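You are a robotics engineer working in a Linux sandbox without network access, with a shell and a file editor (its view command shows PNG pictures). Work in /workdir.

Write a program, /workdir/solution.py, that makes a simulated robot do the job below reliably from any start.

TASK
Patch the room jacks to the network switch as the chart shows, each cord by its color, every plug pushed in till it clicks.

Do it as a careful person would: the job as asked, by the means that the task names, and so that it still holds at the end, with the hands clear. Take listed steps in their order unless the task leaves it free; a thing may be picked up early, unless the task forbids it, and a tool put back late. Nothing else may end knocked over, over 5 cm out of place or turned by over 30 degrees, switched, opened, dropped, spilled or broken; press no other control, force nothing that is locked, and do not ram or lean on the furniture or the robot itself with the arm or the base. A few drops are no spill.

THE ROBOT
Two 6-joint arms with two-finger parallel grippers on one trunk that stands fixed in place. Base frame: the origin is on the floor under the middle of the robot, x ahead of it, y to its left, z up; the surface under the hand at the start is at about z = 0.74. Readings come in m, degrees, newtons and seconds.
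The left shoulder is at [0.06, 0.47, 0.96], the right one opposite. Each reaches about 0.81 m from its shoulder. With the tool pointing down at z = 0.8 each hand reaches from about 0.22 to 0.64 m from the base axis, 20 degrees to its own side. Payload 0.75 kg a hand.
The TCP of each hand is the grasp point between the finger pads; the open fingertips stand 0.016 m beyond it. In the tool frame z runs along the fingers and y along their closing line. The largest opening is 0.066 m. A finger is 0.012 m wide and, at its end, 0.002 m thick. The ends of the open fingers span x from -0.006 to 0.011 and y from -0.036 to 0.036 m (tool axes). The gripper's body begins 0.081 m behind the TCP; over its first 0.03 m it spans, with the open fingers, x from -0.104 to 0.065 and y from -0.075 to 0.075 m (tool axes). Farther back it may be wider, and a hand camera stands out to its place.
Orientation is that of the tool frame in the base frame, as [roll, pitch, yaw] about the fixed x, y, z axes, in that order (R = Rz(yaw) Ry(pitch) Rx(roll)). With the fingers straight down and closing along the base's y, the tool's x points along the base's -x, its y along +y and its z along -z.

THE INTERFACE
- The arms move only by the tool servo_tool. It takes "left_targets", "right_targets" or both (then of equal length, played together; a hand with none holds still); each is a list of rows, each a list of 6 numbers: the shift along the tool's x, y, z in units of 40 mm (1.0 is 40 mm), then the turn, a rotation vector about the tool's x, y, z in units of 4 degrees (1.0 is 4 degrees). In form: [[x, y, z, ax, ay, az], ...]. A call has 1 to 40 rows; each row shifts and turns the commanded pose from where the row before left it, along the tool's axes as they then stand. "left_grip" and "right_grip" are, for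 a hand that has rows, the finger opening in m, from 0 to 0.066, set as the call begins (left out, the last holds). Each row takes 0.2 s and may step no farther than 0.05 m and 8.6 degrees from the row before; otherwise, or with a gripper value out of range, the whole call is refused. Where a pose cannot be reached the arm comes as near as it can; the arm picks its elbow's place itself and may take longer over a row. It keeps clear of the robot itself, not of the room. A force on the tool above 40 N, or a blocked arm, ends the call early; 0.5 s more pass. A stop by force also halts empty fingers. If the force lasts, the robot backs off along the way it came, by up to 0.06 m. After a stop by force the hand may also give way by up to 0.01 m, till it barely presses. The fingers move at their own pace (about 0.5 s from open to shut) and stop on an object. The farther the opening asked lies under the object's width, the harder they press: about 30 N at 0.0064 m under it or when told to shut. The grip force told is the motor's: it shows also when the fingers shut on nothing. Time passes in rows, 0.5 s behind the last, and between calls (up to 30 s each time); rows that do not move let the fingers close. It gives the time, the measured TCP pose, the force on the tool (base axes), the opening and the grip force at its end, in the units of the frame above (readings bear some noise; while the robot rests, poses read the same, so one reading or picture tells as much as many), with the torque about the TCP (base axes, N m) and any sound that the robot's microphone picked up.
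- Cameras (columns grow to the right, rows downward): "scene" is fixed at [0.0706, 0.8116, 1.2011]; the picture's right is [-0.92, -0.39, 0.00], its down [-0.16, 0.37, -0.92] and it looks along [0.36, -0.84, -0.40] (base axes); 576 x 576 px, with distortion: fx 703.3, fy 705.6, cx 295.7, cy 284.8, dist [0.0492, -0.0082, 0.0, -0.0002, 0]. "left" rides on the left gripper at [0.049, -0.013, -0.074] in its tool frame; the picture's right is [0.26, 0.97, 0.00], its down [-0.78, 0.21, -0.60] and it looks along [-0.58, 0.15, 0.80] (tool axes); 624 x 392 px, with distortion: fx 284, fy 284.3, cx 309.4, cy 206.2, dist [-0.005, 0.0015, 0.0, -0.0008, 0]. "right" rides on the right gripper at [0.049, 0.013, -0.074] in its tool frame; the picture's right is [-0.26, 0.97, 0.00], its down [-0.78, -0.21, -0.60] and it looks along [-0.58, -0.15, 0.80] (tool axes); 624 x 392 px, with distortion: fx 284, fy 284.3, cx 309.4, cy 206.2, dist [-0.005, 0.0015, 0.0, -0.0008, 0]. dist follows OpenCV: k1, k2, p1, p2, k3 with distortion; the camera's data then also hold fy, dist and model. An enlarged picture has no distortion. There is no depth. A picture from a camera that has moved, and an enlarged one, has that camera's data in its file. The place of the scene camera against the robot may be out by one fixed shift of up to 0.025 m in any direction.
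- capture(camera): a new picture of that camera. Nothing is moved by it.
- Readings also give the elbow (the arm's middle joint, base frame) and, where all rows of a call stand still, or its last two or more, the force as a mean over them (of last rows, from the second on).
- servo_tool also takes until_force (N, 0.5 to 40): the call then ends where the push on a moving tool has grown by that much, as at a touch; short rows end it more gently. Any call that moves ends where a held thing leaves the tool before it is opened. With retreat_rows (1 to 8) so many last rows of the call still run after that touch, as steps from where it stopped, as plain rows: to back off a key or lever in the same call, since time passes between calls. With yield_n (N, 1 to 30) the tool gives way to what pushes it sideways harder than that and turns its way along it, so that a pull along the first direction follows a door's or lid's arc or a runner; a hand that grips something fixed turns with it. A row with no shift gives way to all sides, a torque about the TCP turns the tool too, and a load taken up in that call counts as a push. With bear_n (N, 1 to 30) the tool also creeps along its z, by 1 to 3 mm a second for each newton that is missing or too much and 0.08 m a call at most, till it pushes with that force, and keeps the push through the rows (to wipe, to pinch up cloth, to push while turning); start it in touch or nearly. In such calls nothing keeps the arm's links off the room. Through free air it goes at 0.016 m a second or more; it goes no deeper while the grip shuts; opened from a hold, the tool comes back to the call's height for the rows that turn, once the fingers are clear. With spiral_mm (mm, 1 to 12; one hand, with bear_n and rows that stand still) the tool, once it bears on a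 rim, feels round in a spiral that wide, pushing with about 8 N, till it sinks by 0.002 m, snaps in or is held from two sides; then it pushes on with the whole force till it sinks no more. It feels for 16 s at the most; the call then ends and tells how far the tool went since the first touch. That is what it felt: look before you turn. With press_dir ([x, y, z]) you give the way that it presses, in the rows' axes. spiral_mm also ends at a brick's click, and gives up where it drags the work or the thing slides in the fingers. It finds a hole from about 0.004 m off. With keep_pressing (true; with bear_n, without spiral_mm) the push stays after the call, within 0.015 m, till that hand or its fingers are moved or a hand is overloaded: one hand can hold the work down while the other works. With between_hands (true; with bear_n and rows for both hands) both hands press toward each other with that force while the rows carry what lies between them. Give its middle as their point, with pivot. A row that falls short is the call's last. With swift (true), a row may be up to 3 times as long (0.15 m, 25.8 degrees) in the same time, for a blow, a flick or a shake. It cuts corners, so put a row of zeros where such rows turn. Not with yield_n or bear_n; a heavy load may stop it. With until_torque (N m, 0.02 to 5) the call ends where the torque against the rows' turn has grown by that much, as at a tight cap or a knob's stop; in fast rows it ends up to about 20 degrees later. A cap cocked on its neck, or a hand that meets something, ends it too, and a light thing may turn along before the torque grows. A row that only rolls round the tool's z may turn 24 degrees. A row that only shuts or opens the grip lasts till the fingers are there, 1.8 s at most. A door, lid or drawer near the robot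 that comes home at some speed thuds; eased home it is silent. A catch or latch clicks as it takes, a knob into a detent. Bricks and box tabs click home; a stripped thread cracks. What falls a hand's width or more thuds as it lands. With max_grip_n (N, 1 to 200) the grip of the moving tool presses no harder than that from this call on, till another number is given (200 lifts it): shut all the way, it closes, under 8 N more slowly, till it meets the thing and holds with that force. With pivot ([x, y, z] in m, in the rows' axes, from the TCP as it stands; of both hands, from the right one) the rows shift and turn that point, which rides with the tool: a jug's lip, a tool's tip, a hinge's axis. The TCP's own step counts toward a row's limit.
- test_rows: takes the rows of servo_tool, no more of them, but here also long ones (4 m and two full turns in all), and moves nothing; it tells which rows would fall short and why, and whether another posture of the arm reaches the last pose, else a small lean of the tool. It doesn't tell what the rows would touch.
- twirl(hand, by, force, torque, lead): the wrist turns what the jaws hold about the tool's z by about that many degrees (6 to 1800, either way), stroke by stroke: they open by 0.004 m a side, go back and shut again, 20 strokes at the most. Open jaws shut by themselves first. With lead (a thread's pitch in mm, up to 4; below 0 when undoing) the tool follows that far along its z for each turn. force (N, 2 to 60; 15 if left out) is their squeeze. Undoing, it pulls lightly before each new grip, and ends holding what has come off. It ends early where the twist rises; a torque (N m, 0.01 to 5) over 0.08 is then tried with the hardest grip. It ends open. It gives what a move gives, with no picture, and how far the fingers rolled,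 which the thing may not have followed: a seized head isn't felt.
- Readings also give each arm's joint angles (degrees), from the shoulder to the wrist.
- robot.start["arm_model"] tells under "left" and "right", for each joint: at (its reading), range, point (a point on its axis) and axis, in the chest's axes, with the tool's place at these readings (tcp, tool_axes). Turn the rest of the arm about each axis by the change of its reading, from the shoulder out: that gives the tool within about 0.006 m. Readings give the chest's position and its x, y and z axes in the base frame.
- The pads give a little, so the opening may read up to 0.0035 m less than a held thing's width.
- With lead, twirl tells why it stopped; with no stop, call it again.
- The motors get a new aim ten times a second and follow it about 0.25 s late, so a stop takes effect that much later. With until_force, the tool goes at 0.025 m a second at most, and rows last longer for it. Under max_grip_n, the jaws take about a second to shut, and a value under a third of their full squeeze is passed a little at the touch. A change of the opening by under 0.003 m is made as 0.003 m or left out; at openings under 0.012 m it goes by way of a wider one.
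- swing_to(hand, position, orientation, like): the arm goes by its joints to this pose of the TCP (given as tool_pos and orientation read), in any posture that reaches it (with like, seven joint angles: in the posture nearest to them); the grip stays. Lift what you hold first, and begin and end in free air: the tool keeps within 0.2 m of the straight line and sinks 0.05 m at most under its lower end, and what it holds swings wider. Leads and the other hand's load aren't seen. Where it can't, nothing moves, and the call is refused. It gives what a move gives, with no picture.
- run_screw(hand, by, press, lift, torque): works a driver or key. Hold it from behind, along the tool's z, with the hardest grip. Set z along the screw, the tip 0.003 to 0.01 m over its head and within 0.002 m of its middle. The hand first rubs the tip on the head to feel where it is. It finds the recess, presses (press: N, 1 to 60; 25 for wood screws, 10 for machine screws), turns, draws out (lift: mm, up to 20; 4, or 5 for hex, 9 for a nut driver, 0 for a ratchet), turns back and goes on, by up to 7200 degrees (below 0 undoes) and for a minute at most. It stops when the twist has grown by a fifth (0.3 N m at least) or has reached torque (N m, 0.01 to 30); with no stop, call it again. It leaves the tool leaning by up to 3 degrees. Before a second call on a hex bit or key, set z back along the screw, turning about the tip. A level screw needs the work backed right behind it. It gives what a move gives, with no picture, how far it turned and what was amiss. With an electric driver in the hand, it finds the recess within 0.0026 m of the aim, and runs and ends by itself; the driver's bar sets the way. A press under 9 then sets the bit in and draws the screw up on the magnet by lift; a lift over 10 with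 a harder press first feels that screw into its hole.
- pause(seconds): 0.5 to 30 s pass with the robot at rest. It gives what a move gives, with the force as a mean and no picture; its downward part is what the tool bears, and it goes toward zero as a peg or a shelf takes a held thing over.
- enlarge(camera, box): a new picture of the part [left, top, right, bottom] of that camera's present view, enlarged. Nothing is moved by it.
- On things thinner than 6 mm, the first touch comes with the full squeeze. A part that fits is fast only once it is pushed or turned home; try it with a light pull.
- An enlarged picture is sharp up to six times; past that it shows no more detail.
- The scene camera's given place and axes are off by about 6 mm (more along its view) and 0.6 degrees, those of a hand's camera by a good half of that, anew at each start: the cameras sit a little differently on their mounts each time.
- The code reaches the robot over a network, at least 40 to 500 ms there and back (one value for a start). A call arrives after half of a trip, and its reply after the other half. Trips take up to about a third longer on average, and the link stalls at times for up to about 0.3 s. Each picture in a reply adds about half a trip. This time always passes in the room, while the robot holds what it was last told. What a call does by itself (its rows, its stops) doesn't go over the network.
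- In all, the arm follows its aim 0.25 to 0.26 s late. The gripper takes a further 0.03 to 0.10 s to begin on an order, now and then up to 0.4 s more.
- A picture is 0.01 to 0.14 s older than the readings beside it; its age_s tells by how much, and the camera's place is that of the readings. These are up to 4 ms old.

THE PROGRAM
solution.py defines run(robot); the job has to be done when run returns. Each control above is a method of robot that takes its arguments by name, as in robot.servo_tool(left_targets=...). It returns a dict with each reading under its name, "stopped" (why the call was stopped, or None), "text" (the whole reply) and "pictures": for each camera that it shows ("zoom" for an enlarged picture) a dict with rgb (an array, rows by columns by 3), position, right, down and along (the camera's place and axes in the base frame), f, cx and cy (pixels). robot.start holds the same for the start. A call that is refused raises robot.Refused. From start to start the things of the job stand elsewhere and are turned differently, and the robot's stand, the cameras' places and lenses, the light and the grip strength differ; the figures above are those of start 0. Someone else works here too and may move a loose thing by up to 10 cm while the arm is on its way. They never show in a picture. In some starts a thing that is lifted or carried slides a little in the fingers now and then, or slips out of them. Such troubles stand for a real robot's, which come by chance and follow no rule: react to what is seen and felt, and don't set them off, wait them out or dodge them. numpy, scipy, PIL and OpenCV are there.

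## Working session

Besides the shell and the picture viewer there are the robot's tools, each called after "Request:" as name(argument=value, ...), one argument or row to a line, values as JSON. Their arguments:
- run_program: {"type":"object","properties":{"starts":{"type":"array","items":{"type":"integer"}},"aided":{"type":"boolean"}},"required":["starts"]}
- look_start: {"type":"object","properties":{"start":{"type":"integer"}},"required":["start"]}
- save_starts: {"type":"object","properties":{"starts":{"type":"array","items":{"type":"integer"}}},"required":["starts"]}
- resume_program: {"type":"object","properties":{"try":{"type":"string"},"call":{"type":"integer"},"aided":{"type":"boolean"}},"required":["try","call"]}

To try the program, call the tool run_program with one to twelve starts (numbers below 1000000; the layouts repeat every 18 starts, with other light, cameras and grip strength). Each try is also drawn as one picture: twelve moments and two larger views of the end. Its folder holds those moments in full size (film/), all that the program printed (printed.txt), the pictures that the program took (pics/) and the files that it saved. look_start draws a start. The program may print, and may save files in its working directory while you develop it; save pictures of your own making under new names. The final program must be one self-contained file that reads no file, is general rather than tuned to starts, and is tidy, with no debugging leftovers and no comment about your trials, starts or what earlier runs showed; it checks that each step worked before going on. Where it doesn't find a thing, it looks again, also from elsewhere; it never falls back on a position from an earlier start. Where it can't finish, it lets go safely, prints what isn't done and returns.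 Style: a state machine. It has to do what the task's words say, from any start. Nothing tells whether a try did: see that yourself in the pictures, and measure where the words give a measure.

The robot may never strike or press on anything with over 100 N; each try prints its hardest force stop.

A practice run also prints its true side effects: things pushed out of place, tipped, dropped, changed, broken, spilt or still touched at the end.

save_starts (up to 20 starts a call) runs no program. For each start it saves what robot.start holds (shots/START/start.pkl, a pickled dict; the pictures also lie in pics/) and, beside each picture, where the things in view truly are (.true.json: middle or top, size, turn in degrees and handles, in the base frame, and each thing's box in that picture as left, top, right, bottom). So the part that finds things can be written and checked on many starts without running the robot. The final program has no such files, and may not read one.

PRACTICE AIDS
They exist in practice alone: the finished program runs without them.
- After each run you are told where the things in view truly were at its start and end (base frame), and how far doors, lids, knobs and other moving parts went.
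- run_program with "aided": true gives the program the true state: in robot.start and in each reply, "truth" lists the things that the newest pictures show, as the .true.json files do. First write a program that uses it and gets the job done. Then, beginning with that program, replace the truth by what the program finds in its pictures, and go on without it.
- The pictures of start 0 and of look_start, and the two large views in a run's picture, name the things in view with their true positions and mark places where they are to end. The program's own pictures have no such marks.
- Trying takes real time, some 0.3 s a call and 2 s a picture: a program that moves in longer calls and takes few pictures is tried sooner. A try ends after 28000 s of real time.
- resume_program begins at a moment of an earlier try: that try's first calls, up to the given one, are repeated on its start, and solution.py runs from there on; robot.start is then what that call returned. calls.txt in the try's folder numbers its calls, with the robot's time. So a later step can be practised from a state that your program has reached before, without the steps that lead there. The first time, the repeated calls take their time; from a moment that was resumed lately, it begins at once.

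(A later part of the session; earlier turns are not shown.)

```bash
cd /workdir; cat src/20_view.py
```

```text
# ---------------------------------------------------------------- pictures

class View:
    """A hand camera's picture. It projects points that are given in that hand's tool frame."""

    def __init__(self, picture, mount, opening, cast=(0.0, 0.0)):
        self.matrix = np.array([[picture["f"], 0, picture["cx"]],
                                [0, picture.get("fy", picture["f"]), picture["cy"]], [0, 0, 1]])
        self.rgb = np.ascontiguousarray(picture["rgb"])
        if np.any(picture.get("dist", 0)):
            self.rgb = cv2.undistort(self.rgb, self.matrix, np.array(picture["dist"], float))
        self.size = np.array(self.rgb.shape[1::-1])
        self.focal, self.mount, self.opening = picture["f"], mount, opening
        smooth = cv2.GaussianBlur(self.rgb.astype(np.float32), (0, 0), 0.7) + 3
        self.tone = np.sqrt(smooth)
        self.bright = self.tone.max(2)
        self.warm = np.log(smooth[..., 0] / smooth[..., 1]) - np.float32(cast[0])
        self.sallow = np.log(smooth[..., 1] / smooth[..., 2]) - np.float32(cast[1])
        self.maps = {}
        self.clear = np.pad(np.ones(self.size[::-1] - 4, np.float32), 2)
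        self.hide(finger_points(part, side, opening) for side in (1, -1) for part in FINGER_PARTS)

    def hide(self, parts):
        """Marks what lies behind these convex parts (their corners in the tool frame) as out of sight."""
        mask = np.zeros(self.rgb.shape[:2], np.uint8)
        for part in parts:
            cv2.fillConvexPoly(mask, cv2.convexHull(self.project(part).round().astype(np.int32)), 1)
        margin = 2 * int(1 + 0.003 * self.focal) + 1
        self.clear = self.clear * (1 - cv2.dilate(mask, np.ones((margin, margin), np.uint8)))

    def finger_cast(self):
        """The camera's colour cast, as the black fingers show it."""
        inner = (cv2.erode(1 - self.clear, np.ones((25, 25), np.uint8)) > 0) & (self.bright < 9)
        red, green, blue = self.rgb[inner].mean(0) + 3
        return np.log(red / green), np.log(green / blue)

    def project(self, points):
        local = apply(inverse(self.mount), points)
        pixels = local[..., :2] / np.maximum(local[..., 2:], 4 * MM)
        return np.clip(pixels * np.diag(self.matrix)[:2] + self.matrix[:2, 2], -30000, 30000)

    def rays(self, pixels):
        flat = (np.asarray(pixels, float) - self.matrix[:2, 2]) / np.diag(self.matrix)[:2]
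        return np.concatenate([flat, np.ones_like(flat[..., :1])], -1) @ self.mount[:3, :3].T

    def eye(self, pose):
        """The camera's place in the frame of a thing whose pose in the tool frame is given."""
        return apply(inverse(pose), self.mount[:3, 3])

    def likeness(self, name):
        """How much each pixel has a cord's colour, a nose's grey or a finger's black (0 to 1)."""
        if name not in self.maps:
            warm, sallow = self.warm, self.sallow
            hue = np.hypot(warm + 0.03, sallow + 0.02)
            self.maps[name] = {
                "red": lambda: ramp(warm, 0.3, 0.55) * ramp(sallow, 0.55, 0.4),
                "green": lambda: ramp(warm, -0.05, -0.25) * ramp(sallow, 0.05, 0.2),
                "blue": lambda: ramp(warm + sallow, -0.2, -0.5) * ramp(sallow, -0.05, -0.2),
                "yellow": lambda: ramp(sallow, 0.45, 0.7) * ramp(abs(warm - 0.15), 0.3, 0.2),
                "grey": lambda: ramp(hue, 0.26, 0.13) * ramp(self.bright, 6.0, 7.5),
                "black": lambda: ramp(hue, 0.3, 0.17) * ramp(self.bright, 9.0, 7.5),
            }[name]().astype(np.float32)
        return self.maps[name]

    def cords(self, colours):
        """1 where the picture shows something of these colours that is as thick as a cord."""
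        coloured = np.maximum.reduce([self.likeness(colour) for colour in colours]) > 0.5
        size = 2 * int(0.5 + 0.004 * self.focal) + 1
        return cv2.morphologyEx(coloured.astype(np.uint8), cv2.MORPH_OPEN, np.ones((size, size), np.uint8)).astype(np.float32)

    def of_colour(self, colour):
        """This view with what lies behind cords of other colours out of sight."""
        view = copy.copy(self)
        view.clear = self.clear * (1 - cv2.dilate(self.cords(set(COLOURS) - {colour}), np.ones((3, 3), np.uint8)))
        return view


def sample(image, pixels):
    """The image's values at any array of pixel places; 0 outside of it."""
    flat = pixels.reshape(-1, 2).astype(np.float32)
    padded = np.zeros((-(-max(len(flat), 1) // 1024) * 1024, 2), np.float32)
    padded[:len(flat)] = flat
    values = cv2.remap(image, padded.reshape(-1, 1024, 2), None, cv2.INTER_LINEAR)
    return values.reshape(-1, *image.shape[2:])[:len(flat)].reshape(*pixels.shape[:-1], *image.shape[2:])


class Edges:
    """Points on a model's edges and the way to recognise them in an image.

    kind: "step" (the image rises outward), "line" (a ridge) or "any" (a change of colour).
    """

    def __init__(self, points, tangents, outward, image, kind, least, masked=True):
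        self.points, self.tangents, self.outward = points, tangents, outward
        self.image, self.kind, self.least, self.masked = image, kind, least, masked

    def normals(self, view, pose):
        pixels = view.project(apply(pose, self.points))
        along = view.project(apply(pose, self.points + 0.1 * MM * self.tangents)) - pixels
        away = view.project(apply(pose, self.points + 0.1 * MM * self.outward)) - pixels
        normals = unit(along[:, ::-1] * [1, -1])
        return pixels, normals * np.where((normals * away).sum(1) < 0, -1, 1)[:, None]

    def search(self, view, pose, reach):
        """Looks across each edge for its place in the image: points, pixels and normals found."""
        pixels, normals = self.normals(view, pose)
        radius = max(2.0, reach * view.focal / np.linalg.norm(self.points - view.eye(pose), axis=1).mean())
        steps = np.arange(-radius - 2, radius + 2.01, 0.5)
        places = pixels[:, None] + steps[:, None] * normals[:, None]
        sideways = normals[:, None, ::-1] * [1, -1]
        profile = sum(sample(self.image, places + k * sideways) for k in (-1.5, 0, 1.5)) / 3
        if self.kind == "line":
            response = -8 * gaussian_filter1d(profile, 2.0, axis=1, order=2)
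        else:
            response = 2 * gaussian_filter1d(profile, 1.4, axis=1, order=1)
        if self.kind == "any":
            response = np.linalg.norm(response, axis=2)
        usable = sample(view.clear if self.masked else np.ones_like(view.clear), places) > 0.99
        peak = np.zeros_like(usable)
        peak[:, 1:-1] = (response[:, 1:-1] >= response[:, :-2]) & (response[:, 1:-1] > response[:, 2:])
        rating = response * peak * usable * (abs(steps) <= radius) * (1 - 0.5 * (steps / (radius + 2)) ** 2)
        best = rating.argmax(1).clip(1, len(steps) - 2)
        before, at, after = (response[np.arange(len(best)), best + k] for k in (-1, 0, 1))
        offset = steps[best] + 0.25 * (before - after) / np.minimum(before - 2 * at + after, -1e-9)
        expected = usable[:, len(steps) // 2]
        found = expected & (rating.max(1) > self.least)
        return self.points[found], (pixels + offset[:, None] * normals)[found], normals[found], expected.sum()


def straight_edges(segments, spacing):
    """Points, tangents and outward directions along (start, end, outward) segments."""
    points, tangents, outward = [], [], []
    for start, end, out in segments:
        start, end = np.asarray(start), np.asarray(end)
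        count = max(3, int(np.linalg.norm(end - start) / spacing))
        points.append(start + (np.arange(count)[:, None] + 1) / (count + 1) * (end - start))
        tangents.append(np.tile(unit(end - start), (count, 1)))
        outward.append(np.tile(out, (count, 1)))
    return np.vstack(points), np.vstack(tangents), np.vstack(outward)


def fit_pose(views, outline, pose, deviations, reaches_mm, prior=None):
    """Fits a thing's pose in the tool frame to its edges.

    outline(view, pose) lists the Edges to look for. Returns the pose, the share of the expected
    edge points that were found where the pose puts them, and their number.
    """
    prior = pose if prior is None else prior
    good = expected = 0
    for reach in reaches_mm:
        matches = [(view, *edges.search(view, pose, reach * MM))
                   for view in views for edges in outline(view, pose) if len(edges.points)]
        expected = sum(match[4] for match in matches)
        for _ in range(4):
            normal = np.diag(deviations ** -2.0)
            gradient = normal @ to_vector(inverse(prior) @ pose)
            good = 0
            for view, points, pixels, normals, _count in matches:
                to_camera = inverse(view.mount) @ pose
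                local = apply(to_camera, points)
                depth = np.maximum(local[:, 2:], 4 * MM)
                error = ((view.project(apply(pose, points)) - pixels) * normals).sum(1)
                lever = np.hstack([normals, -(normals * local[:, :2]).sum(1, keepdims=True) / depth])
                lever = lever * view.focal / depth @ to_camera[:3, :3]
                jacobian = np.hstack([lever, np.cross(points, lever)])
                scale = np.maximum(0.5, 0.25 * reach * MM * view.focal / depth[:, 0])
                weight = 0.5 / (scale ** 2 + error ** 2) * (abs(error) < 6 * scale)
                normal += jacobian.T @ (jacobian * weight[:, None])
                gradient += jacobian.T @ (weight * error)
                good += (abs(error) < np.maximum(1.0, 0.15 * MM * view.focal / depth[:, 0])).sum()
            pose = pose @ from_vector(-np.linalg.solve(normal, gradient))
    return pose, good / max(expected, 1), good


def best_shift(view, edges, pose, shifts):
    """Of the shifts (in the thing's frame), the one that lays its step edges best on the image's."""
    pixels, normals = edges.normals(view, pose)
    scale = view.focal / np.linalg.norm(edges.points - view.eye(pose), axis=1).mean()
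    blur = max(0.8, 0.3 * MM * scale)
    smooth = cv2.GaussianBlur(edges.image, (0, 0), blur)
    slope = np.dstack(np.gradient(smooth)[::-1]) * (blur + 0.7)
    if edges.masked:
        slope = slope * view.clear[..., None]
    near = (abs(pixels - view.size / 2) < view.size / 2 + abs(shifts).max() * scale).all(1)
    places = view.project(apply(pose, edges.points[near] + shifts[:, None]))
    rating = np.clip((sample(slope.astype(np.float32), places) * normals[near]).sum(2) / edges.least, -1, 2).sum(1)
    return pose @ frame(shifts[rating.argmax()])


# ---------------------------------------------------------------- fingers

def finger_edges(view, image, least):
    segments = []
    for side in (1, -1):
        front, back, ridge = finger_points(np.array([TIP_FRONT, TIP_BACK, FINGER_RIDGE]), side, view.opening)
        segments += [(front, back, (0, -side, 0.3)), (front, (front + ridge) / 2, (0, -side, 0))]
    return Edges(*straight_edges(segments, 0.8 * MM), image, "step", least, masked=False)


def fit_fingers(views):
    """Where the pictures show the fingers against where the mount puts them: a pose, and its quality."""
    shifts = grid(*[np.arange(-14, 14.1, 1.0) * MM] * 3)
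    rating = np.zeros(len(shifts))
    for view in views:
        inside, outside = [], []
        for side in (1, -1):
            inside.append(finger_points(np.array([[1.5, 0.5, 15], [8.5, 0.7, 15], [5, 0.8, 14], [-1, 2, 9], [-3, 2.5, 3],
                                                  [10, 3, 9], [11, 6, 3]]) * MM, side, view.opening))
            outside.append(finger_points(np.array([[0, -1.5, 16], [5, -1.5, 16], [9.6, -1.5, 16], [-2.5, -1, 9],
                                                   [-4.5, -0.5, 3], [12, 0, 17.5], [14.5, 4, 15], [16, 8, 11]]) * MM,
                                         side, view.opening))
        for points, sign in ((np.vstack(inside), 1), (np.vstack(outside), -1)):
            rating += sign * sample(view.likeness("black"), view.project(points + shifts[:, None])).mean(1)
    pose = frame(shifts[(rating - np.linalg.norm(shifts, axis=1)).argmax()])
    pose, _, _ = fit_pose(views, lambda view, _: [finger_edges(view, -view.likeness("black"), 0.08)],
                          pose, spread(5, 0.1), (2.0, 1.0))
    pose, share, _ = fit_pose(views, lambda view, _: [finger_edges(view, view.bright, 0.1)],
                              pose, spread(2, 0.35), (0.6, 0.3, 0.2))
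    return pose, share


# ---------------------------------------------------------------- panel

def jack_corners(jack):
    half = JACK_HALF * [[1, -1], [-1, -1], [-1, 1], [1, 1]]
    return np.column_stack([np.zeros(4), JACK_Y[jack] + half[:, 0], half[:, 1]])


def box_of(jacks):
    return np.array([[0, jacks[-1] - BOX_MARGIN, BOX_BOTTOM], [BOX_DEPTH, jacks[0] + BOX_MARGIN, BOX_TOP]])


def jack_edges(view, jacks, spacing=1.0 * MM):
    segments = []
    for jack in jacks:
        quad = jack_corners(jack)
        segments += [(quad[k], quad[(k + 1) % 4], out)
                     for k, out in enumerate([(0, 0, -1), (0, -1, 0), (0, 0, 1), (0, 1, 0)])]
    return Edges(*straight_edges(segments, spacing), view.bright, "step", 0.35)


def panel_outline(view, empty_jacks):
    """The openings of the empty jacks, the lines between the jacks and the boxes' lower edges."""
    found = [jack_edges(view, empty_jacks)]
    for row, sign, lines in ((ROOM_JACKS, -1, ROOM_JACKS[1:] + 15 * MM), (SWITCH_JACKS, 1, SWITCH_JACKS[1:] + 15 * MM)):
        upright = [((0, y, -10 * MM), (0, y, 31 * MM), (0, 1, 0)) for y in lines]
        found.append(Edges(*straight_edges(upright, 2 * MM), sign * view.tone[..., 1], "line", 0.15))
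        lower = [((0, row[0] + 18 * MM, BOX_BOTTOM), (0, row[-1] - 18 * MM, BOX_BOTTOM), (0, 0, 1))]
        found.append(Edges(*straight_edges(lower, 4 * MM), view.tone[..., 2], "step", 0.25))
    return found


def jack_outline(jack, empty_jacks):
    """The panel's outline in the frame of one of its jacks."""
    def outline(view, _):
        found = panel_outline(view, empty_jacks)
        for edges in found:
            edges.points = edges.points - [0, JACK_Y[jack], 0]
        return found
    return outline


def match_jack(view, pose, wide):
    """The jack's pose, shifted along the face onto a dark opening with a light rim, and its rating (up to 1)."""
    edges = jack_edges(view, [0], 1.5 * MM)
    rim = edges.points - [0, JACK_Y[0], 0] + 0.5 * MM * edges.outward
    inside = grid([0], np.linspace(-5.7, 5.7, 7), np.linspace(-3.7, 3.7, 5)) * MM
    steps = np.arange(-wide, wide + 0.1 * MM, 0.5 * MM)
    shifts = grid([0], steps, steps)
    rim, inside = (view.project(apply(pose, points + shifts[:, None])) for points in (rim, inside))
    rim_clear, inside_clear = (sample(view.clear, pixels) > 0.99 for pixels in (rim, inside))
    dark = np.sort(sample(view.bright, inside) * inside_clear, axis=1)[:, -2:].mean(1, keepdims=True)
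    light = ramp(sample(view.bright, rim) / np.maximum(dark, 1), 1.0, 1.35) * rim_clear * (inside_clear.mean(1, keepdims=True) > 0.25)
< truncated lines 274-381 >
...  out[i], out[j] = sight[j], -sight[i]
        out = unit(out) * np.sign(out[i] * sign_i + out[j] * sign_j)
        segments.append((start + rounding * out, end + rounding * out, out))
    return straight_edges(segments, spacing)


def corner_outline(eye, box, rounding):
    """The arcs at a rounded box's corners, as box_outline gives its sides."""
    inner = box + [[rounding], [-rounding]]
    sight = unit(eye - box.mean(0))
    first = unit(np.cross(sight, [0.3, 0.5, 0.8]))
    angles = np.arange(0, 360, 18)[:, None] * DEG
    outward = np.cos(angles) * first + np.sin(angles) * np.cross(sight, first)
    centres = np.where(outward > 0, inner[1], inner[0])
    sights = unit(eye - centres)
    outward = unit(outward - sights * (outward * sights).sum(1, keepdims=True))
    valid = (np.where(outward > 0, inner[1], inner[0]) == centres).all(1)
    return [part[valid] for part in (centres + rounding * outward, np.cross(sights, outward), outward)]


def cone_outline(eye, spacing):
    """The sides of the cone behind the boot, and the rim of its end where that faces the eye."""
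    out = unit(np.cross([1, 0, 0], eye))
    sides = straight_edges([([CONE[0, 0], 0, 0] + sign * out * CONE_RADII[0], [CONE[1, 0], 0, 0] + sign * out * CONE_RADII[1],
                             sign * out) for sign in (1, -1)], spacing)
    angles = np.linspace(-80, 80, int(7 * MM / spacing) if eye[0] < CONE[0, 0] else 0)[:, None] * DEG
    radial = np.sin(angles) * out + np.cos(angles) * np.cross(out, [1, 0, 0])
    rim = [CONE[0, 0], 0, 0] + CONE_RADII[0] * radial, np.cross([1, 0, 0], radial), radial
    return [np.vstack(parts) for parts in zip(sides, rim)]


def contact_outline():
    top, segments = NOSE[1, 2], []
    for y in CONTACT_Y:
        segments += [((CONTACT_X[0], y + side * 0.25 * MM, top), (CONTACT_X[1], y + side * 0.25 * MM, top), (0, side, 0))
                     for side in (1, -1)]
        segments.append(((CONTACT_X[0], y - 0.1 * MM, top), (CONTACT_X[0], y + 0.1 * MM, top), (-1, 0, 0)))
    return straight_edges(segments, 2 * MM)


def unhidden(eye, outline):
    """The part of an outline that the plug itself doesn't hide from the eye."""
    ray = outline[0][:, None] + unit(eye - outline[0])[:, None] * np.arange(0.7, 30, 1.0)[:, None] * MM
    hidden = np.zeros(ray.shape[:2], bool)
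    for box, rounding in ((BOOT, BOOT_ROUNDING), (NOSE, NOSE_ROUNDING)):
        beyond = abs(ray - box.mean(0)) - (box[1] - box[0]) / 2 + rounding
        hidden |= np.linalg.norm(np.maximum(beyond, 0), axis=2) < rounding - 0.1 * MM
    radius = np.interp(ray[..., 0], CONE[:, 0], CONE_RADII, left=CORD_RADIUS, right=0)
    hidden |= np.linalg.norm(ray[..., 1:], axis=2) < radius - 0.2 * MM
    return [part[~hidden.any(1)] for part in outline]


def plug_outlines(eye, spacing):
    """The visible outlines of the boot and of the nose."""
    nose = box_outline(eye, NOSE, NOSE_ROUNDING, spacing)
    return (unhidden(eye, box_outline(eye, BOOT, BOOT_ROUNDING, spacing)),
            unhidden(eye, [part[nose[0][:, 0] > 1 * MM] for part in nose]))


def plug_by_colour(colour):
    def outline(view, pose):
        boot, nose = plug_outlines(view.eye(pose), 1.0 * MM)
        return [Edges(*boot, -view.likeness(colour), "step", 0.05), Edges(*nose, -view.likeness("grey"), "step", 0.05)]
    return outline


def plug_by_contrast(masked, depth=0.0):
    """All edges of a plug whose nose may be this deep in a jack."""
    def outline(view, pose):
        eye = view.eye(pose)
        boot, nose = plug_outlines(eye, 0.8 * MM)
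        parts = [boot, unhidden(eye, cone_outline(eye, 1.0 * MM)), unhidden(eye, corner_outline(eye, BOOT, BOOT_ROUNDING))]
        edges = [Edges(*part, view.tone, "any", 0.1, masked) for part in parts + [nose] * (depth < 1.5 * MM)]
        if view.focal * MM > 6 * np.linalg.norm(eye) and eye[2] > BOOT[1, 2] and depth < 1.5 * MM:
            edges.append(Edges(*unhidden(eye, contact_outline()), view.tone[..., 2], "step", 0.1, masked))
        return edges
    return outline


def rate_plug(view, colour, pose, shifts):
    """How well a plug explains the picture (up to 1) at the pose, moved by each of the shifts (tool axes)."""
    eye = view.eye(pose)
    boot, nose = plug_outlines(eye, 3.5 * MM)
    in_boot = grid([-20, -14, -8, -3], [-4.5, 0, 4.5], [-3, 5]) * MM
    in_nose = grid([2, 5, 8, 11], [-4, 0, 4], [-2, 4]) * MM
    in_cone = grid([-34, -31, -28, -25], [-1, 1], [1]) * MM
    off_boot, off_nose = boot[0] + 2.2 * MM * boot[2], nose[0] + 2.2 * MM * nose[2]
    parts = ((in_boot[~behind_box(eye, in_boot, NOSE)], colour, 0.4),
             (in_nose[~behind_box(eye, in_nose, BOOT)], "grey", 0.45),
             (in_cone, colour, 0.15),
             (off_boot[~behind_box(eye, off_boot, CONE)], colour, -0.45),
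             (off_nose, colour, -0.1), (off_nose, "grey", -0.15))
    rating = np.zeros(len(shifts))
    for points, name, weight in parts:
        if len(points):
            pixels = view.project(apply(pose, points) + shifts[:, None])
            clear = sample(view.clear, pixels)
            rating += weight * (sample(view.likeness(name), pixels) * clear).sum(1) / np.maximum(clear.sum(1), 0.55 * len(points))
    return rating


def shift_onto_plug(view, colour, pose, wide):
    """The pose, shifted by up to that much to where a plug explains the picture best, and its rating."""
    shifts = grid(*[np.linspace(-wide, wide, 9)] * 3)
    rating = rate_plug(view, colour, pose, shifts)
    best = (rating - np.linalg.norm(shifts, axis=1)).argmax()
    return shifted(pose, shifts[best]), rating[best]


def shows_boot(view, colour, pose):
    """Whether the view shows a boot of the colour at about that pose."""
    boot = apply(pose, grid([-21, -17, -13, -9, -5], [-5, 0, 5], [5]) * MM)
    pixels = view.project(boot + grid(*[np.linspace(-4, 4, 5) * MM] * 3)[:, None])
    return sample(view.likeness(colour) * view.clear, pixels).mean(1).max() > 0.7


def match_plug(view, tool, colour, place, headings):
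    """The best pose (tool frame) of a plug that lies with its boot near the place, and its rating."""
    to_tool = inverse(tool)
    sight = apply(to_tool, place) - view.mount[:3, 3]
    across = unit(np.cross(sight, to_tool[:3, 2] + [0.01, 0.02, 0]))
    axes = np.array([across, unit(np.cross(sight, across)), unit(sight)])
    steep = max(0.3, -unit(sight) @ to_tool[:3, 2])
    shifts = grid(np.arange(-6, 6.1, 2), np.arange(-6, 6.1, 2), np.array([-10, 0, 10]) / steep) * MM @ axes
    best = (-1.0, None)
    for yaw in headings:
        pose = to_tool @ frame(place, yaw=yaw) @ frame((-BOOT[:, 0].mean(), 0, 0))
        rating = rate_plug(view, colour, pose, shifts)
        if rating.max() > best[0]:
            best = (rating.max(), shifted(pose, shifts[rating.argmax()]))
    return best[1], best[0]


def fit_plug(view, starts, deviations, masked=True, depth=0.0):
    """The best fit of a plug (tool frame) from several start poses, and the share of its outline that fits."""
    best = (starts[0], 0.0)
    for start in starts:
        pose, share, count = fit_pose([view], plug_by_contrast(masked, depth), start, deviations, (1.2, 0.7, 0.4, 0.25, 0.25), starts[0])
        best = max(best, (pose, share * min(1.0, count / 40)), key=lambda fit: fit[1])
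        if best[1] > 0.8:
            break
    return best


def contact_contrast(view, pose):
    """How strongly the contacts' stripes show on the top of the nose; None if that isn't in sight."""
    across = np.linspace(-4, 4, 49) * MM
    points = grid(np.linspace(9.6, 12.2, 5) * MM, across, [NOSE[1, 2]])
    eye, pixels = view.eye(pose), view.project(apply(pose, points))
    hidden = behind_box(eye, points, BOOT) | (sample(view.clear, pixels) < 0.5)
    stripe = np.linalg.norm(pixels[6] - pixels[0])
    if eye[2] < 0.3 * np.linalg.norm(eye) or stripe < 3.5 or hidden.mean() > 0.6:
        return None
    tone = sample(view.tone[..., 2], pixels).reshape(5, -1)
    window = np.hanning(len(across)) * ~hidden.reshape(5, -1)
    mean = (tone * window).sum() / window.sum()
    waves = np.exp(2j * np.pi * across / (CONTACT_Y[1] - CONTACT_Y[0]))
    return 2 * abs(((tone - mean) * window * waves).sum(1)).sum() / window.sum() / mean


def right_way_round(view, pose):
    """The outline of a plug is the same upside down; its contacts tell which way it lies."""
    flipped = pose @ frame(roll=180)
    top, bottom = contact_contrast(view, pose), contact_contrast(view, flipped)
    return flipped if (top is not None and top < LEAST_CONTACT_CONTRAST) or (bottom or 0) > LEAST_CONTACT_CONTRAST else pose


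def fit_lying_plug(view, colour, pose, rolls):
    """The pose of a plug that may lie rolled from the given pose, and the share of its outline that fits."""
    best = (pose, 0.0)
    for roll in rolls:
        start, deviations = pose @ frame(roll=roll), spread(5, (10 if roll else 5, 5, 12))
        rough, _, _ = fit_pose([view], plug_by_colour(colour), start, deviations, (3, 2, 1))
        fit, share = fit_plug(view, [rough, start] + [rough @ frame((x * MM, 0, 0)) for x in (-2, 2)], deviations)
        if share > best[1] + 0.08 * (roll != 0):
            best = (fit, share)
        if best[1] > 0.75:
            break
    return best


def fit_held_plug(view, pose, depth=0.0):
    """The plug may have slid between the pads, or swivelled about them."""
    pivot = frame(apply(inverse(pose), BETWEEN_TIPS) * [1, 0, 1])
    changes = sorted(itertools.product((0, -2, 2), (0, -2, 2), (0, -7, 7, -15, 15)), key=lambda c: abs(c[0]) + abs(c[1]) + abs(c[2]) / 4)
    starts = [pose @ pivot @ frame((x * MM, 0, z * MM), pitch=pitch) @ inverse(pivot) for x, z, pitch in changes]
    return fit_plug(view, starts, spread((3, 0.7, 3), (2, 8, 2)), masked=False, depth=depth)


def boot_places(view, tool, colour, middle, half_size):
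    """Places on the table, within the given rectangle, where the colour lies thicker than a cord."""
    xs, ys = (np.arange(m - h, m + h, MM) for m, h in zip(middle, half_size))
    points = grid(xs, ys, [TABLE_Z + BOOT[1, 2]]).reshape(len(xs), len(ys), 3)
    seen = sample(view.likeness(colour) * view.clear, view.project(apply(inverse(tool), points)))
    thick = cv2.GaussianBlur(seen, (0, 0), 4.5)
    peaks = np.argwhere((thick == cv2.dilate(thick, np.ones((13, 13), np.uint8))) & (thick > 0.5))
    places = []
    for index in sorted(map(tuple, peaks), key=lambda at: -thick[at]):
        if all(np.linalg.norm(points[index] - other) > 7 * MM for other in places):
            places.append(points[index])
    return places


def levelled(pose):
    """A plug's pose with the boot where it is, but neither rolled nor pitched."""
    return frame(apply(pose, BOOT.mean(0)), yaw=heading(pose)) @ frame(-BOOT.mean(0))


# ---------------------------------------------------------------- chart

# The plane behind the panel in which the chart is sought (panel frame), and the chart's layout in its own units.
CHART_AREA = np.array([[0.245, -0.42, -0.03], [0.245, 0.42, 0.2]])
CHART_LINE, CHART_ROW, CHART_CELLS, CHART_CELL_HEIGHT = 160, 36, ((-98, -6), (175, 258)), 27


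def lettering(view, pixels):
    """The shape of the word at this grid of pixel places: its ink scaled to one size, and its width by its height.
    None if it isn't all in sight."""
    if sample(view.clear, pixels).min() < 0.99:
        return None
    tone = sample(view.tone[..., 0], pixels)
    ink = abs(tone - np.median(tone))
    ink /= np.percentile(ink, 98) + 1e-6
    _, _, stats, _ = cv2.connectedComponentsWithStats((ink > 0.55).astype(np.uint8))
    rows, columns = ink.shape
    letters = np.array([(x, y, x + w, y + h) for x, y, w, h, _ in stats[1:]
                        if 0.22 * rows < h < 0.99 * rows and x > 0 and x + w < columns])
    if not len(letters):
        return None
    (left, top), (right, bottom) = letters[:, :2].min(0), letters[:, 2:].max(0)
    shape = cv2.GaussianBlur(cv2.resize(ink[top:bottom, left:right], (48, 20), interpolation=cv2.INTER_AREA), (0, 0), 0.8)
    return unit((shape - shape.mean()).ravel()), (right - left) / (bottom - top)


def jack_label(view, panel, jack):
    across, up = np.linspace(14.6, -14.6, 117) * MM + JACK_Y[jack], np.linspace(33, 13, 80) * MM
    return lettering(view, view.project(apply(panel, grid([0], across, up))).reshape(117, 80, 2).swapaxes(0, 1))


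def level_lines(mask):
    """The long, thin and nearly level lines in a mask of 1 mm a pixel, each as its two ends."""
    thick = cv2.dilate(cv2.morphologyEx(mask, cv2.MORPH_OPEN, np.ones((13, 3), np.uint8)), np.ones((3, 3), np.uint8))
    count, labels, stats, _ = cv2.connectedComponentsWithStats(mask & ~thick)
    lines = []
    for label in range(1, count):
        if stats[label, 2] > max(70, 3 * stats[label, 3]):
            rows, columns = np.nonzero(labels == label)
            ends = np.array([columns.min(), columns.max()])
            lines.append(np.column_stack([ends, np.polyval(np.polyfit(columns, rows, 1), ends)]))
    return lines


def chart_cells(view, panel):
    """The lettering of the chart's cells that are in sight, by the colour of their line and its end (0 is the left one)."""
    def pixels_of(places):
        wall = CHART_AREA[1] - np.concatenate([0 * places[..., :1], places], -1) * MM
        return view.project(apply(panel, wall))

    def whole(line):
        return sample(view.clear, pixels_of(line + [[-10, 0], [10, 0]])).min() > 0.99

    width, height = np.diff(CHART_AREA, axis=0)[0, 1:] / MM
    wall = pixels_of(np.stack(np.meshgrid(np.arange(width), np.arange(height)), -1))
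    masks = [(sample(view.likeness(colour) * view.clear, wall) > 0.3).astype(np.uint8) for colour in COLOURS]
    for lines in map(np.array, itertools.product(*[filter(whole, level_lines(mask)) for mask in masks])):
        ranks = lines[:, 0, 1].argsort().argsort()
        ends = np.array([(x, rank * CHART_ROW) for rank in ranks for x in (0, CHART_LINE)], float)
        mapping, _ = cv2.findHomography(ends, lines.reshape(-1, 2))
        if mapping is None or abs(cv2.perspectiveTransform(ends[None], mapping) - lines.reshape(-1, 2)).max() > 5:
            continue
        cells = {}
        for (colour, rank), (end, span) in itertools.product(zip(COLOURS, ranks), enumerate(CHART_CELLS)):
            down = rank * CHART_ROW + np.arange(-CHART_CELL_HEIGHT / 2, CHART_CELL_HEIGHT / 2, 0.5)
            cell = np.stack(np.meshgrid(np.arange(*span, 0.5), down), -1)
            cells[colour, end] = lettering(view, pixels_of(cv2.perspectiveTransform(cell, mapping)))
        return {key: word for key, word in cells.items() if word}
    return {}


def same_word(word, labels):
    """The key of the label that clearly reads like the word, or None."""
    ratings = sorted((word[0] @ shape - 0.5 * abs(np.log(word[1] / ratio)), key) for key, (shape, ratio) in labels.items())
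    note("   word", [(round(float(r), 2), k) for r, k in ratings[-2:]])  #D
    return ratings[-1][1] if ratings[-1][0] > max(0.65, ratings[-2][0] + 0.12) else None
```

```bash
cd /workdir; sed -n 270,385p src/20_view.py
```

```text
    rim, inside = (view.project(apply(pose, points + shifts[:, None])) for points in (rim, inside))
    rim_clear, inside_clear = (sample(view.clear, pixels) > 0.99 for pixels in (rim, inside))
    dark = np.sort(sample(view.bright, inside) * inside_clear, axis=1)[:, -2:].mean(1, keepdims=True)
    light = ramp(sample(view.bright, rim) / np.maximum(dark, 1), 1.0, 1.35) * rim_clear * (inside_clear.mean(1, keepdims=True) > 0.25)
    rating = light.sum(1) / np.maximum(rim_clear.sum(1), 0.6 * rim.shape[1])
    best = (rating + 0.1 * light.mean(1) - 5 * np.linalg.norm(shifts, axis=1)).argmax()
    return pose @ frame(shifts[best]), rating[best]


def middle_in_sight(view, pose):
    """The middle of the jacks that the view shows, in the panel's frame."""
    jacks = JACK_Y[:, None] * [0, 1, 0]
    return np.average(jacks, axis=0, weights=sample(view.clear, view.project(apply(pose, jacks))) + 1e-6)


def dark_spots(view, tool):
    """Where dark spots of a jack's size and shape lie, if they are at the jacks' height (base frame)."""
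    eye, places = apply(tool, view.mount[:3, 3]), []
    for level in (4.5, 5.2, 6.0, 7.0, 8.0, 9.5):
        _, _, stats, centres = cv2.connectedComponentsWithStats((view.bright < level).astype(np.uint8), connectivity=4)
        for (_, _, width, height, area), centre in zip(stats[1:], centres[1:]):
            ray = view.rays(centre) @ tool[:3, :3].T
            if area < 12 or area < 0.5 * width * height or ray[2] > -0.15 or ray[0] < 0.2:
                continue
            place = eye + ray * (JACK_Z - eye[2]) / ray[2]
            opening = view.project(apply(inverse(tool), place + jack_corners(0) - [0, JACK_Y[0], 0]))
            if (0.45 < area / cv2.contourArea(opening.astype(np.float32)) < 1.7
                    and all(np.linalg.norm(place - other) > 5 * MM for other in places)):
                places.append(place)
    return np.array(places)


def even_rows(places):
    """The longest rows of places that are spaced like jacks, each from left to right."""
    rows = []
    for first, second in itertools.permutations(range(len(places)), 2):
        step = places[second] - places[first]
        if 22 * MM < np.linalg.norm(step) < 40 * MM and -step[1] > abs(step[0]):
            row = [first, second]
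            while True:
                distances = np.linalg.norm(places - (2 * places[row[-1]] - places[row[-2]]), axis=1)
                if distances.min() > 5 * MM:
                    break
                row.append(distances.argmin())
            rows.append(row)
    return [places[row] for row in rows if len(row) >= 3 and not any(set(row) < set(other) for other in rows)]


def panel_from_row(view, tool, places, row):
    """The panel's pose in the tool frame, given that the places are those of a row of its jacks."""
    eye = apply(tool, view.mount[:3, 3])
    step = (places[-1] - places[0]) / (len(row) - 1)
    middle = eye + (places.mean(0) - eye) * 30 * MM / np.linalg.norm(step)
    pose = inverse(tool) @ frame(middle, yaw=np.arctan2(step[0], -step[1]) / DEG) @ frame((0, -row.mean(), 0))
    model = np.column_stack([0 * row, row, 0 * row])
    pixels = view.project(apply(inverse(tool), places))
    weights = 1 / spread(30, (4, 4, 20))

    def misfit(change):
        return np.concatenate([(view.project(apply(pose @ from_vector(change), model)) - pixels).ravel(), change * weights])

    for _ in range(5):
        pose = pose @ from_vector(-np.linalg.lstsq(slopes(misfit, np.zeros(6)).T, misfit(np.zeros(6)), rcond=None)[0])
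    return pose


def dark_jacks(view, pose):
    """For each jack: 1 if it shows as a dark opening, -1 if it doesn't, 0 if it is out of sight."""
    offsets = np.array([[0, 0, 0], [0, 3, 0], [0, -3, 0], [0, 10.5, 0], [0, -10.5, 0], [0, 0, -9]]) * MM
    pixels = view.project(apply(pose, JACK_Y[:, None, None] * [0, 1, 0] + offsets))
    bright = sample(view.bright, pixels)
    dark = bright[:, :3].max(1) < 0.8 * np.median(bright[:, 3:], axis=1)
    return np.where(dark, 1, -1) * (sample(view.clear, pixels).min(1) > 0.99)


def search_panel(view, tool):
    """The panel's pose in the tool frame if the view shows enough of its jacks, else None."""
    best = (6, None)
    for places in even_rows(dark_spots(view, tool)):
        below = view.project(apply(inverse(tool), places - [0, 0, 13 * MM]))
        row = SWITCH_JACKS if sample(view.likeness("blue"), below).mean() > 0.5 else ROOM_JACKS
        for first in range(len(row) - len(places) + 1):
            pose = panel_from_row(view, tool, places, row[first:first + len(places)])
            pose, share, _ = fit_pose([view], lambda view, _: panel_outline(view, range(len(JACK_Y))),
                                      pose, spread(15, 4), (3, 2, 1.2, 0.6, 0.3))
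            jacks = dark_jacks(view, pose)
            rating = jacks.sum() + share
            note("   panel?", len(places), first, rpy(tool @ pose), round(share, 2), jacks)  #D
            if share > 0.6 and rating > best[0] and (jacks < 0).sum() <= 1:
                best = (rating, pose)
    return best[1]


# ---------------------------------------------------------------- plugs

LEAST_CONTACT_CONTRAST = 0.008


def box_outline(eye, box, rounding, spacing):
    """The outline of a rounded box as the eye sees it: points, tangents and outward directions."""
    inner, segments = box + [[rounding], [-rounding]], []
    for along, first_side, second_side in itertools.product(range(3), (0, 1), (0, 1)):
        i, j = (along + 1) % 3, (along + 2) % 3
        start, end = inner[0].copy(), inner[1].copy()
        start[i] = end[i] = inner[first_side, i]
        start[j] = end[j] = inner[second_side, j]
        sight = eye - start
        sign_i, sign_j = 2 * first_side - 1, 2 * second_side - 1
        if (sign_i * sight[i] > 0) == (sign_j * sight[j] > 0):
            continue
        out = np.zeros(3)
        out[i], out[j] = sight[j], -sight[i]
        out = unit(out) * np.sign(out[i] * sign_i + out[j] * sign_j)
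        segments.append((start + rounding * out, end + rounding * out, out))
    return straight_edges(segments, spacing)
```

```bash
cd /workdir; cat src/30_arm.py
```

```text
# ---------------------------------------------------------------- arms

UPPER_ARM, FOREARM, HAND = np.array([0.0596, 0, 0.3]), 0.3, 0.2
JOINT_LOW = np.array([-172, -100, 16, -140, 10, -170]) * DEG
JOINT_HIGH = np.array([172, 68.5, 172, 140, 122, 170]) * DEG
JOINT_STIFFNESS = np.array([155, 220, 400, 52, 120, 30])
# The arm's weight is shared by elbow, wrist and TCP. Sag and loaded play are per metre of its lever.
WEIGHT_SHARES = np.array([0.157, 0.572, 0.271])
JOINT_SAG = np.array([0, 3.11, 1.59, 6.95, 3.58, 0]) * DEG
JOINT_PLAY = np.array([0.147, 0.429, 0.514, 0.08, 0.172, 0.085]) * DEG
LOADED_PLAY = np.array([0, 1.593, -0.545, 0, 0, 0]) * DEG
LEAST_JOINT_STEP = 0.025 * DEG
FINGERS_DOWN = np.diag([-1.0, 1.0, -1.0, 1.0])
WIDE_OPEN = 66 * MM


class Setback(Exception):
    """A step didn't work out."""


def leaning(position, yaw=0.0, pitch=0.0):
    """A tool pose with the fingers down, leaning by the pitch toward the heading given as yaw."""
    return frame(position, 0, -pitch, yaw) @ FINGERS_DOWN


def facing(tool):
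    """The heading of a tool pose, as leaning takes it."""
    return np.arctan2(-tool[0, 1], tool[1, 1]) / DEG


def turn_y(angle):
    return np.array([[np.cos(angle), 0, np.sin(angle)], [0, 1, 0], [-np.sin(angle), 0, np.cos(angle)]])


def turn_z(angle):
    return np.array([[np.cos(angle), -np.sin(angle), 0], [np.sin(angle), np.cos(angle), 0], [0, 0, 1]])


def joint_margin(joints):
    return np.minimum(joints - JOINT_LOW, JOINT_HIGH - joints).min() / DEG


class Arm:
    """An arm with its hand camera. Poses are true ones: its readings, less their known errors."""

    def __init__(self, robot, name):
        self.robot, self.name, self.side = robot, name, 1 if name == "left" else -1
        start = robot.start
        self.shoulder = np.add(start["chest position"], start["arm_model"][name]["point"][1]).round(2)
        self.errors, self.clicked = np.zeros(12), False
        self.read(start)
        self.command = self.joints + self.slack(self.joints)[0]
        picture = start["pictures"][name]
        self.mount = inverse(self.forward(self.joints)) @ camera_pose(picture)
        self.cast = View(picture, self.mount, self.opening).finger_cast()
        self.mount = inverse(fit_fingers([self.view_of(picture)])[0]) @ self.mount
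        self.lens = self.view_of(picture)

    def read(self, reply):
        angles = np.delete(reply[self.name + "_joint angles"], 2) * DEG * [-self.side, 1, 1, -self.side, 1, -self.side]
        self.joints = self.solve(frame(reply[self.name + "_tool_pos"], *reply[self.name + "_orientation"]), angles)
        self.opening = reply[self.name + "_grip_width"]
        self.force = np.array(reply.get(self.name + "_mean force", reply[self.name + "_contact_force"]))  #D
        self.listen(reply)

    def listen(self, reply):
        heard = [line for line in reply["text"].splitlines() if line.startswith("heard")]
        self.clicked |= any("snap" in line or "click" in line for line in heard)
        return reply

    # ---- kinematics

    def forward(self, joints):
        base = turn_z(joints[0])
        forearm = base @ turn_y(joints[1] + joints[2])
        pose = np.eye(4)
        pose[:3, :3] = forearm @ turn_z(joints[3]) @ turn_y(joints[4]) @ turn_z(joints[5])
        pose[:3, 3] = self.shoulder + base @ turn_y(joints[1]) @ UPPER_ARM + FOREARM * forearm[:, 2] + HAND * pose[:3, 2]
        return pose

    def wrist(self, pose):
        return pose[:3, 3] - HAND * pose[:3, 2] - self.shoulder

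    def solve(self, pose, like=None):
        """The joint angles of a pose as it is read, with the wrist bent down or nearest to the given angles."""
        wrist = self.wrist(pose)
        upper, crank = np.linalg.norm(UPPER_ARM), np.arctan2(UPPER_ARM[0], UPPER_ARM[2])
        bend = np.arccos(np.clip((wrist @ wrist - upper ** 2 - FOREARM ** 2) / (2 * upper * FOREARM), -1, 1))
        waist = np.arctan2(wrist[1], wrist[0])
        lift = np.arctan2(np.hypot(*wrist[:2]), wrist[2]) - np.arctan2(FOREARM * np.sin(bend), upper + FOREARM * np.cos(bend))
        hand = (turn_z(waist) @ turn_y(lift + bend)).T @ pose[:3, :3]
        joints = np.array([waist, lift - crank, bend + crank, np.arctan2(hand[1, 2], hand[0, 2]),
                           np.arccos(np.clip(hand[2, 2], -1, 1)), np.arctan2(hand[2, 1], -hand[2, 0])])
        if like is None:
            return joints
        flipped = joints * [1, 1, 1, 1, -1, 1] + [0, 0, 0, np.pi, 0, np.pi]
        return like + min((wrap((each - like) / DEG) * DEG for each in (joints, flipped)), key=np.linalg.norm)

    def pose_at(self, joints, errors):
        return self.forward(joints + errors[:6]) @ from_vector(errors[6:])

    def joints_for(self, pose, like=None):
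        like = None if like is None else like + self.errors[:6]
        return self.solve(pose @ inverse(from_vector(self.errors[6:])), like) - self.errors[:6]

    @property
    def pose(self):
        return self.pose_at(self.joints, self.errors)

    def margin(self, poses):
        """How far, in degrees, the joints stay within their ranges at all of the poses."""
        return joint_margin(np.array([self.joints_for(pose) for pose in poses]))

    def slack(self, joints):
        """How far each joint hangs behind its command by weight, and how far friction lets it trail besides."""
        def height(angles):
            pose = self.forward(angles)
            return WEIGHT_SHARES @ [(turn_y(angles[1]) @ UPPER_ARM)[2], self.wrist(pose)[2], pose[2, 3]]

        levers = slopes(height, joints)
        return JOINT_SAG * levers, JOINT_PLAY + LOADED_PLAY * abs(levers)

    def track(self, start, goals, step):
        """Joint angles that take the TCP along straight lines through the goals, the wrist turning evenly."""
        track = [start]
        for goal in goals:
            start, end = track[-1], self.joints_for(goal, track[-1])
            if abs(end - start).max() > 25 * DEG:
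                end = self.joints_for(goal)
            origin = self.pose_at(start, self.errors)[:3, 3]
            count = int(np.ceil(max(np.linalg.norm(goal[:3, 3] - origin) / step, abs(end - start).max() / DEG / 7, 1)))
            for share in np.arange(1, count + 1) / count:
                between = start + share * (end - start)
                pose = self.pose_at(between, self.errors)
                pose[:3, 3] = origin + share * (goal[:3, 3] - origin)
                track.append(self.joints_for(pose, between))
        return np.array(track)

    # ---- moving

    def play(self, commands, grip=None):
        """Sends the arm through these commands (joint angles), a row each. Tells whether all of them ran."""
        poses = [self.forward(joints) for joints in [self.command, *commands]]
        rows = []
        for before, after in zip(poses, poses[1:]):
            change = to_vector(inverse(before) @ after)
            count = int(max(1, np.ceil(np.linalg.norm(change[:3]) / 0.048), np.ceil(np.linalg.norm(change[3:]) / DEG / 8.4)))
            between = [before @ from_vector(change * k / count) for k in range(count + 1)]
            rows += [(to_vector(inverse(a) @ b) / spread(40, 4)).round(6).tolist() for a, b in zip(between, between[1:])]
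        options = {} if grip is None else {self.name + "_grip": float(grip)}
        for first in range(0, len(rows), 40):
            reply = self.robot.servo_tool(**{self.name + "_targets": rows[first:first + 40]}, **options)
            self.read(reply)
            if reply["stopped"] or "out of reach" in reply["text"]:
                self.command = self.joints + (0 if reply["stopped"] else self.slack(self.joints)[0])
                return False
        self.command = self.solve(poses[-1], self.joints)
        return True

    def travel(self, *goals, step=30 * MM, free=True, grip=None):
        """Moves along straight lines through the goals, each joint led by its sag and its play.
        At the end the play is taken out of the command again, so that the arm doesn't creep on."""
        origin, reached, way, commands = self.pose, self.joints, np.zeros(6), []
        for joints in self.track(self.joints, goals, step)[1:]:
            moving = abs(joints - reached) > LEAST_JOINT_STEP
            new_way = np.where(moving, np.sign(joints - reached), way)
            sag, play = self.slack(joints)
            if step <= 10 * MM and (new_way != way).any():
                commands.append(reached + sag + 0.85 * new_way * play)
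            way, reached = new_way, np.where(moving, joints, reached)
            commands.append(np.minimum(reached + sag + way * play, JOINT_HIGH + 1.4 * DEG))
        if not self.play(commands + commands[-1:] * 2 + [reached + sag], grip):
            raise Setback(f"the {self.name} arm's move was cut short")
        note("   travel", self.name, "miss", ((self.pose - goals[-1])[:3, 3] / MM).round(1), "lag", ((self.joints - reached) / DEG).round(2), self.force.round())  #D
        if free:
            # After a short move the model knows the arm's place about as well as a reading does.
            doubt = distance(origin, goals[-1]) / (60 * MM) + distance(self.pose, goals[-1]) / (4 * MM)
            self.joints = reached + min(1.0, 0.2 + doubt) * (self.joints - reached)
            self.command = self.joints + sag

    def press(self, goals, forces):
        """Pushes at each goal in turn with its force (base axes). The joints are unequally soft, so each is led
        by its own share of the load: a command that only lay deeper would also push sideways."""
        joints, commands = self.joints, []
        for goal, force in zip(goals, forces):
            before, joints = joints, self.joints_for(goal, joints)
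            ahead = self.joints_for(shifted(goal, MM * unit(force)), joints) - before
            sag, play = self.slack(joints)
            load = slopes(lambda angles: self.forward(angles)[:3, 3] @ force, joints)
            commands.append(joints + sag + np.clip(ahead / LEAST_JOINT_STEP, -1, 1) * play + load / JOINT_STIFFNESS)
        return self.play(commands + commands[-1:] * 3)

    def relax(self):
        return self.play([self.joints + self.slack(self.joints)[0]] * 3)

    def grip(self, opening):
        self.play([self.command] * 4, opening)

    # ---- looking

    def view_of(self, picture):
        return View(picture, self.mount, self.opening, self.cast)

    def look(self):
        return self.view_of(self.listen(self.robot.capture(camera=self.name))["pictures"][self.name])

    def look_closely(self, points):
        """An enlarged view of the points (tool frame)."""
        view = self.lens
        pixels = view.project(points)
        low, high = np.maximum(pixels.min(0), 0), np.minimum(pixels.max(0), view.size)
        size = view.size * np.clip(((high - low) / view.size).max(), 1 / 6, 1)
        corner = np.clip((low + high - size) / 2, 0, view.size - size)
        box = [int(round(value)) for value in (*corner, *(corner + size))]
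        return self.view_of(self.listen(self.robot.enlarge(camera=self.name, box=box))["pictures"]["zoom"])


class Calibration:
    """Learns the panel's place and each arm's reading errors from what the hand cameras see."""

    ARM_SPREAD = np.concatenate([np.full(6, 2 * DEG), spread(4, 1.5)])

    def __init__(self, arms, panel):
        self.arms = arms
        self.state = np.concatenate([panel[:2, 3], [heading(panel) * DEG], np.zeros(24)])
        self.covariance = np.diag(np.concatenate([[0.1, 0.1, 10 * DEG], self.ARM_SPREAD, self.ARM_SPREAD]) ** 2)
        self.last_joints = {arm: arm.joints for arm in arms}

    @staticmethod
    def panel_in(state):
        return frame((state[0], state[1], JACK_Z), yaw=state[2] / DEG)

    @property
    def panel(self):
        return self.panel_in(self.state)

    def learn_panel(self, arm, seen, middle, deviations):
        """Takes in the panel's pose in the tool frame, as it was seen around the middle (panel frame)."""
        self.learn(arm, lambda tool, panel: to_vector(inverse(panel @ frame(middle)) @ tool @ seen @ frame(middle)), deviations)

    def learn_height(self, arm, seen):
        """Takes in the pose, in the tool frame, of a plug that lies on the table."""
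        self.learn(arm, lambda tool, _: apply(tool @ seen, BOOT.mean(0))[2:] - LYING_Z, np.array([3 * MM]))

    def learn(self, arm, misfit_of, deviations):
        first = 3 + 12 * self.arms.index(arm)
        own = slice(first, first + 12)

        def misfit(state):
            return misfit_of(arm.pose_at(arm.joints, state[own]), self.panel_in(state))

        note("   calib misfit", arm.name, (misfit(self.state) / spread(1, 1)[:len(deviations)]).round(1))  #D
        moved = min(1.0, np.linalg.norm(arm.joints - self.last_joints[arm]) / (30 * DEG))
        self.last_joints[arm] = arm.joints
        self.covariance[own, own] += moved * np.diag((0.07 * self.ARM_SPREAD) ** 2)
        state = self.state
        for _ in range(2):
            jacobian = slopes(misfit, state).T
            doubt = jacobian @ self.covariance @ jacobian.T + np.diag(deviations ** 2)
            gain = self.covariance @ jacobian.T @ np.linalg.inv(doubt)
            state = self.state - gain @ (misfit(state) + jacobian @ (self.state - state))
        self.state, self.covariance = state, self.covariance - gain @ jacobian @ self.covariance
        for index, each in enumerate(self.arms):
            each.errors = state[3 + 12 * index:15 + 12 * index]
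```

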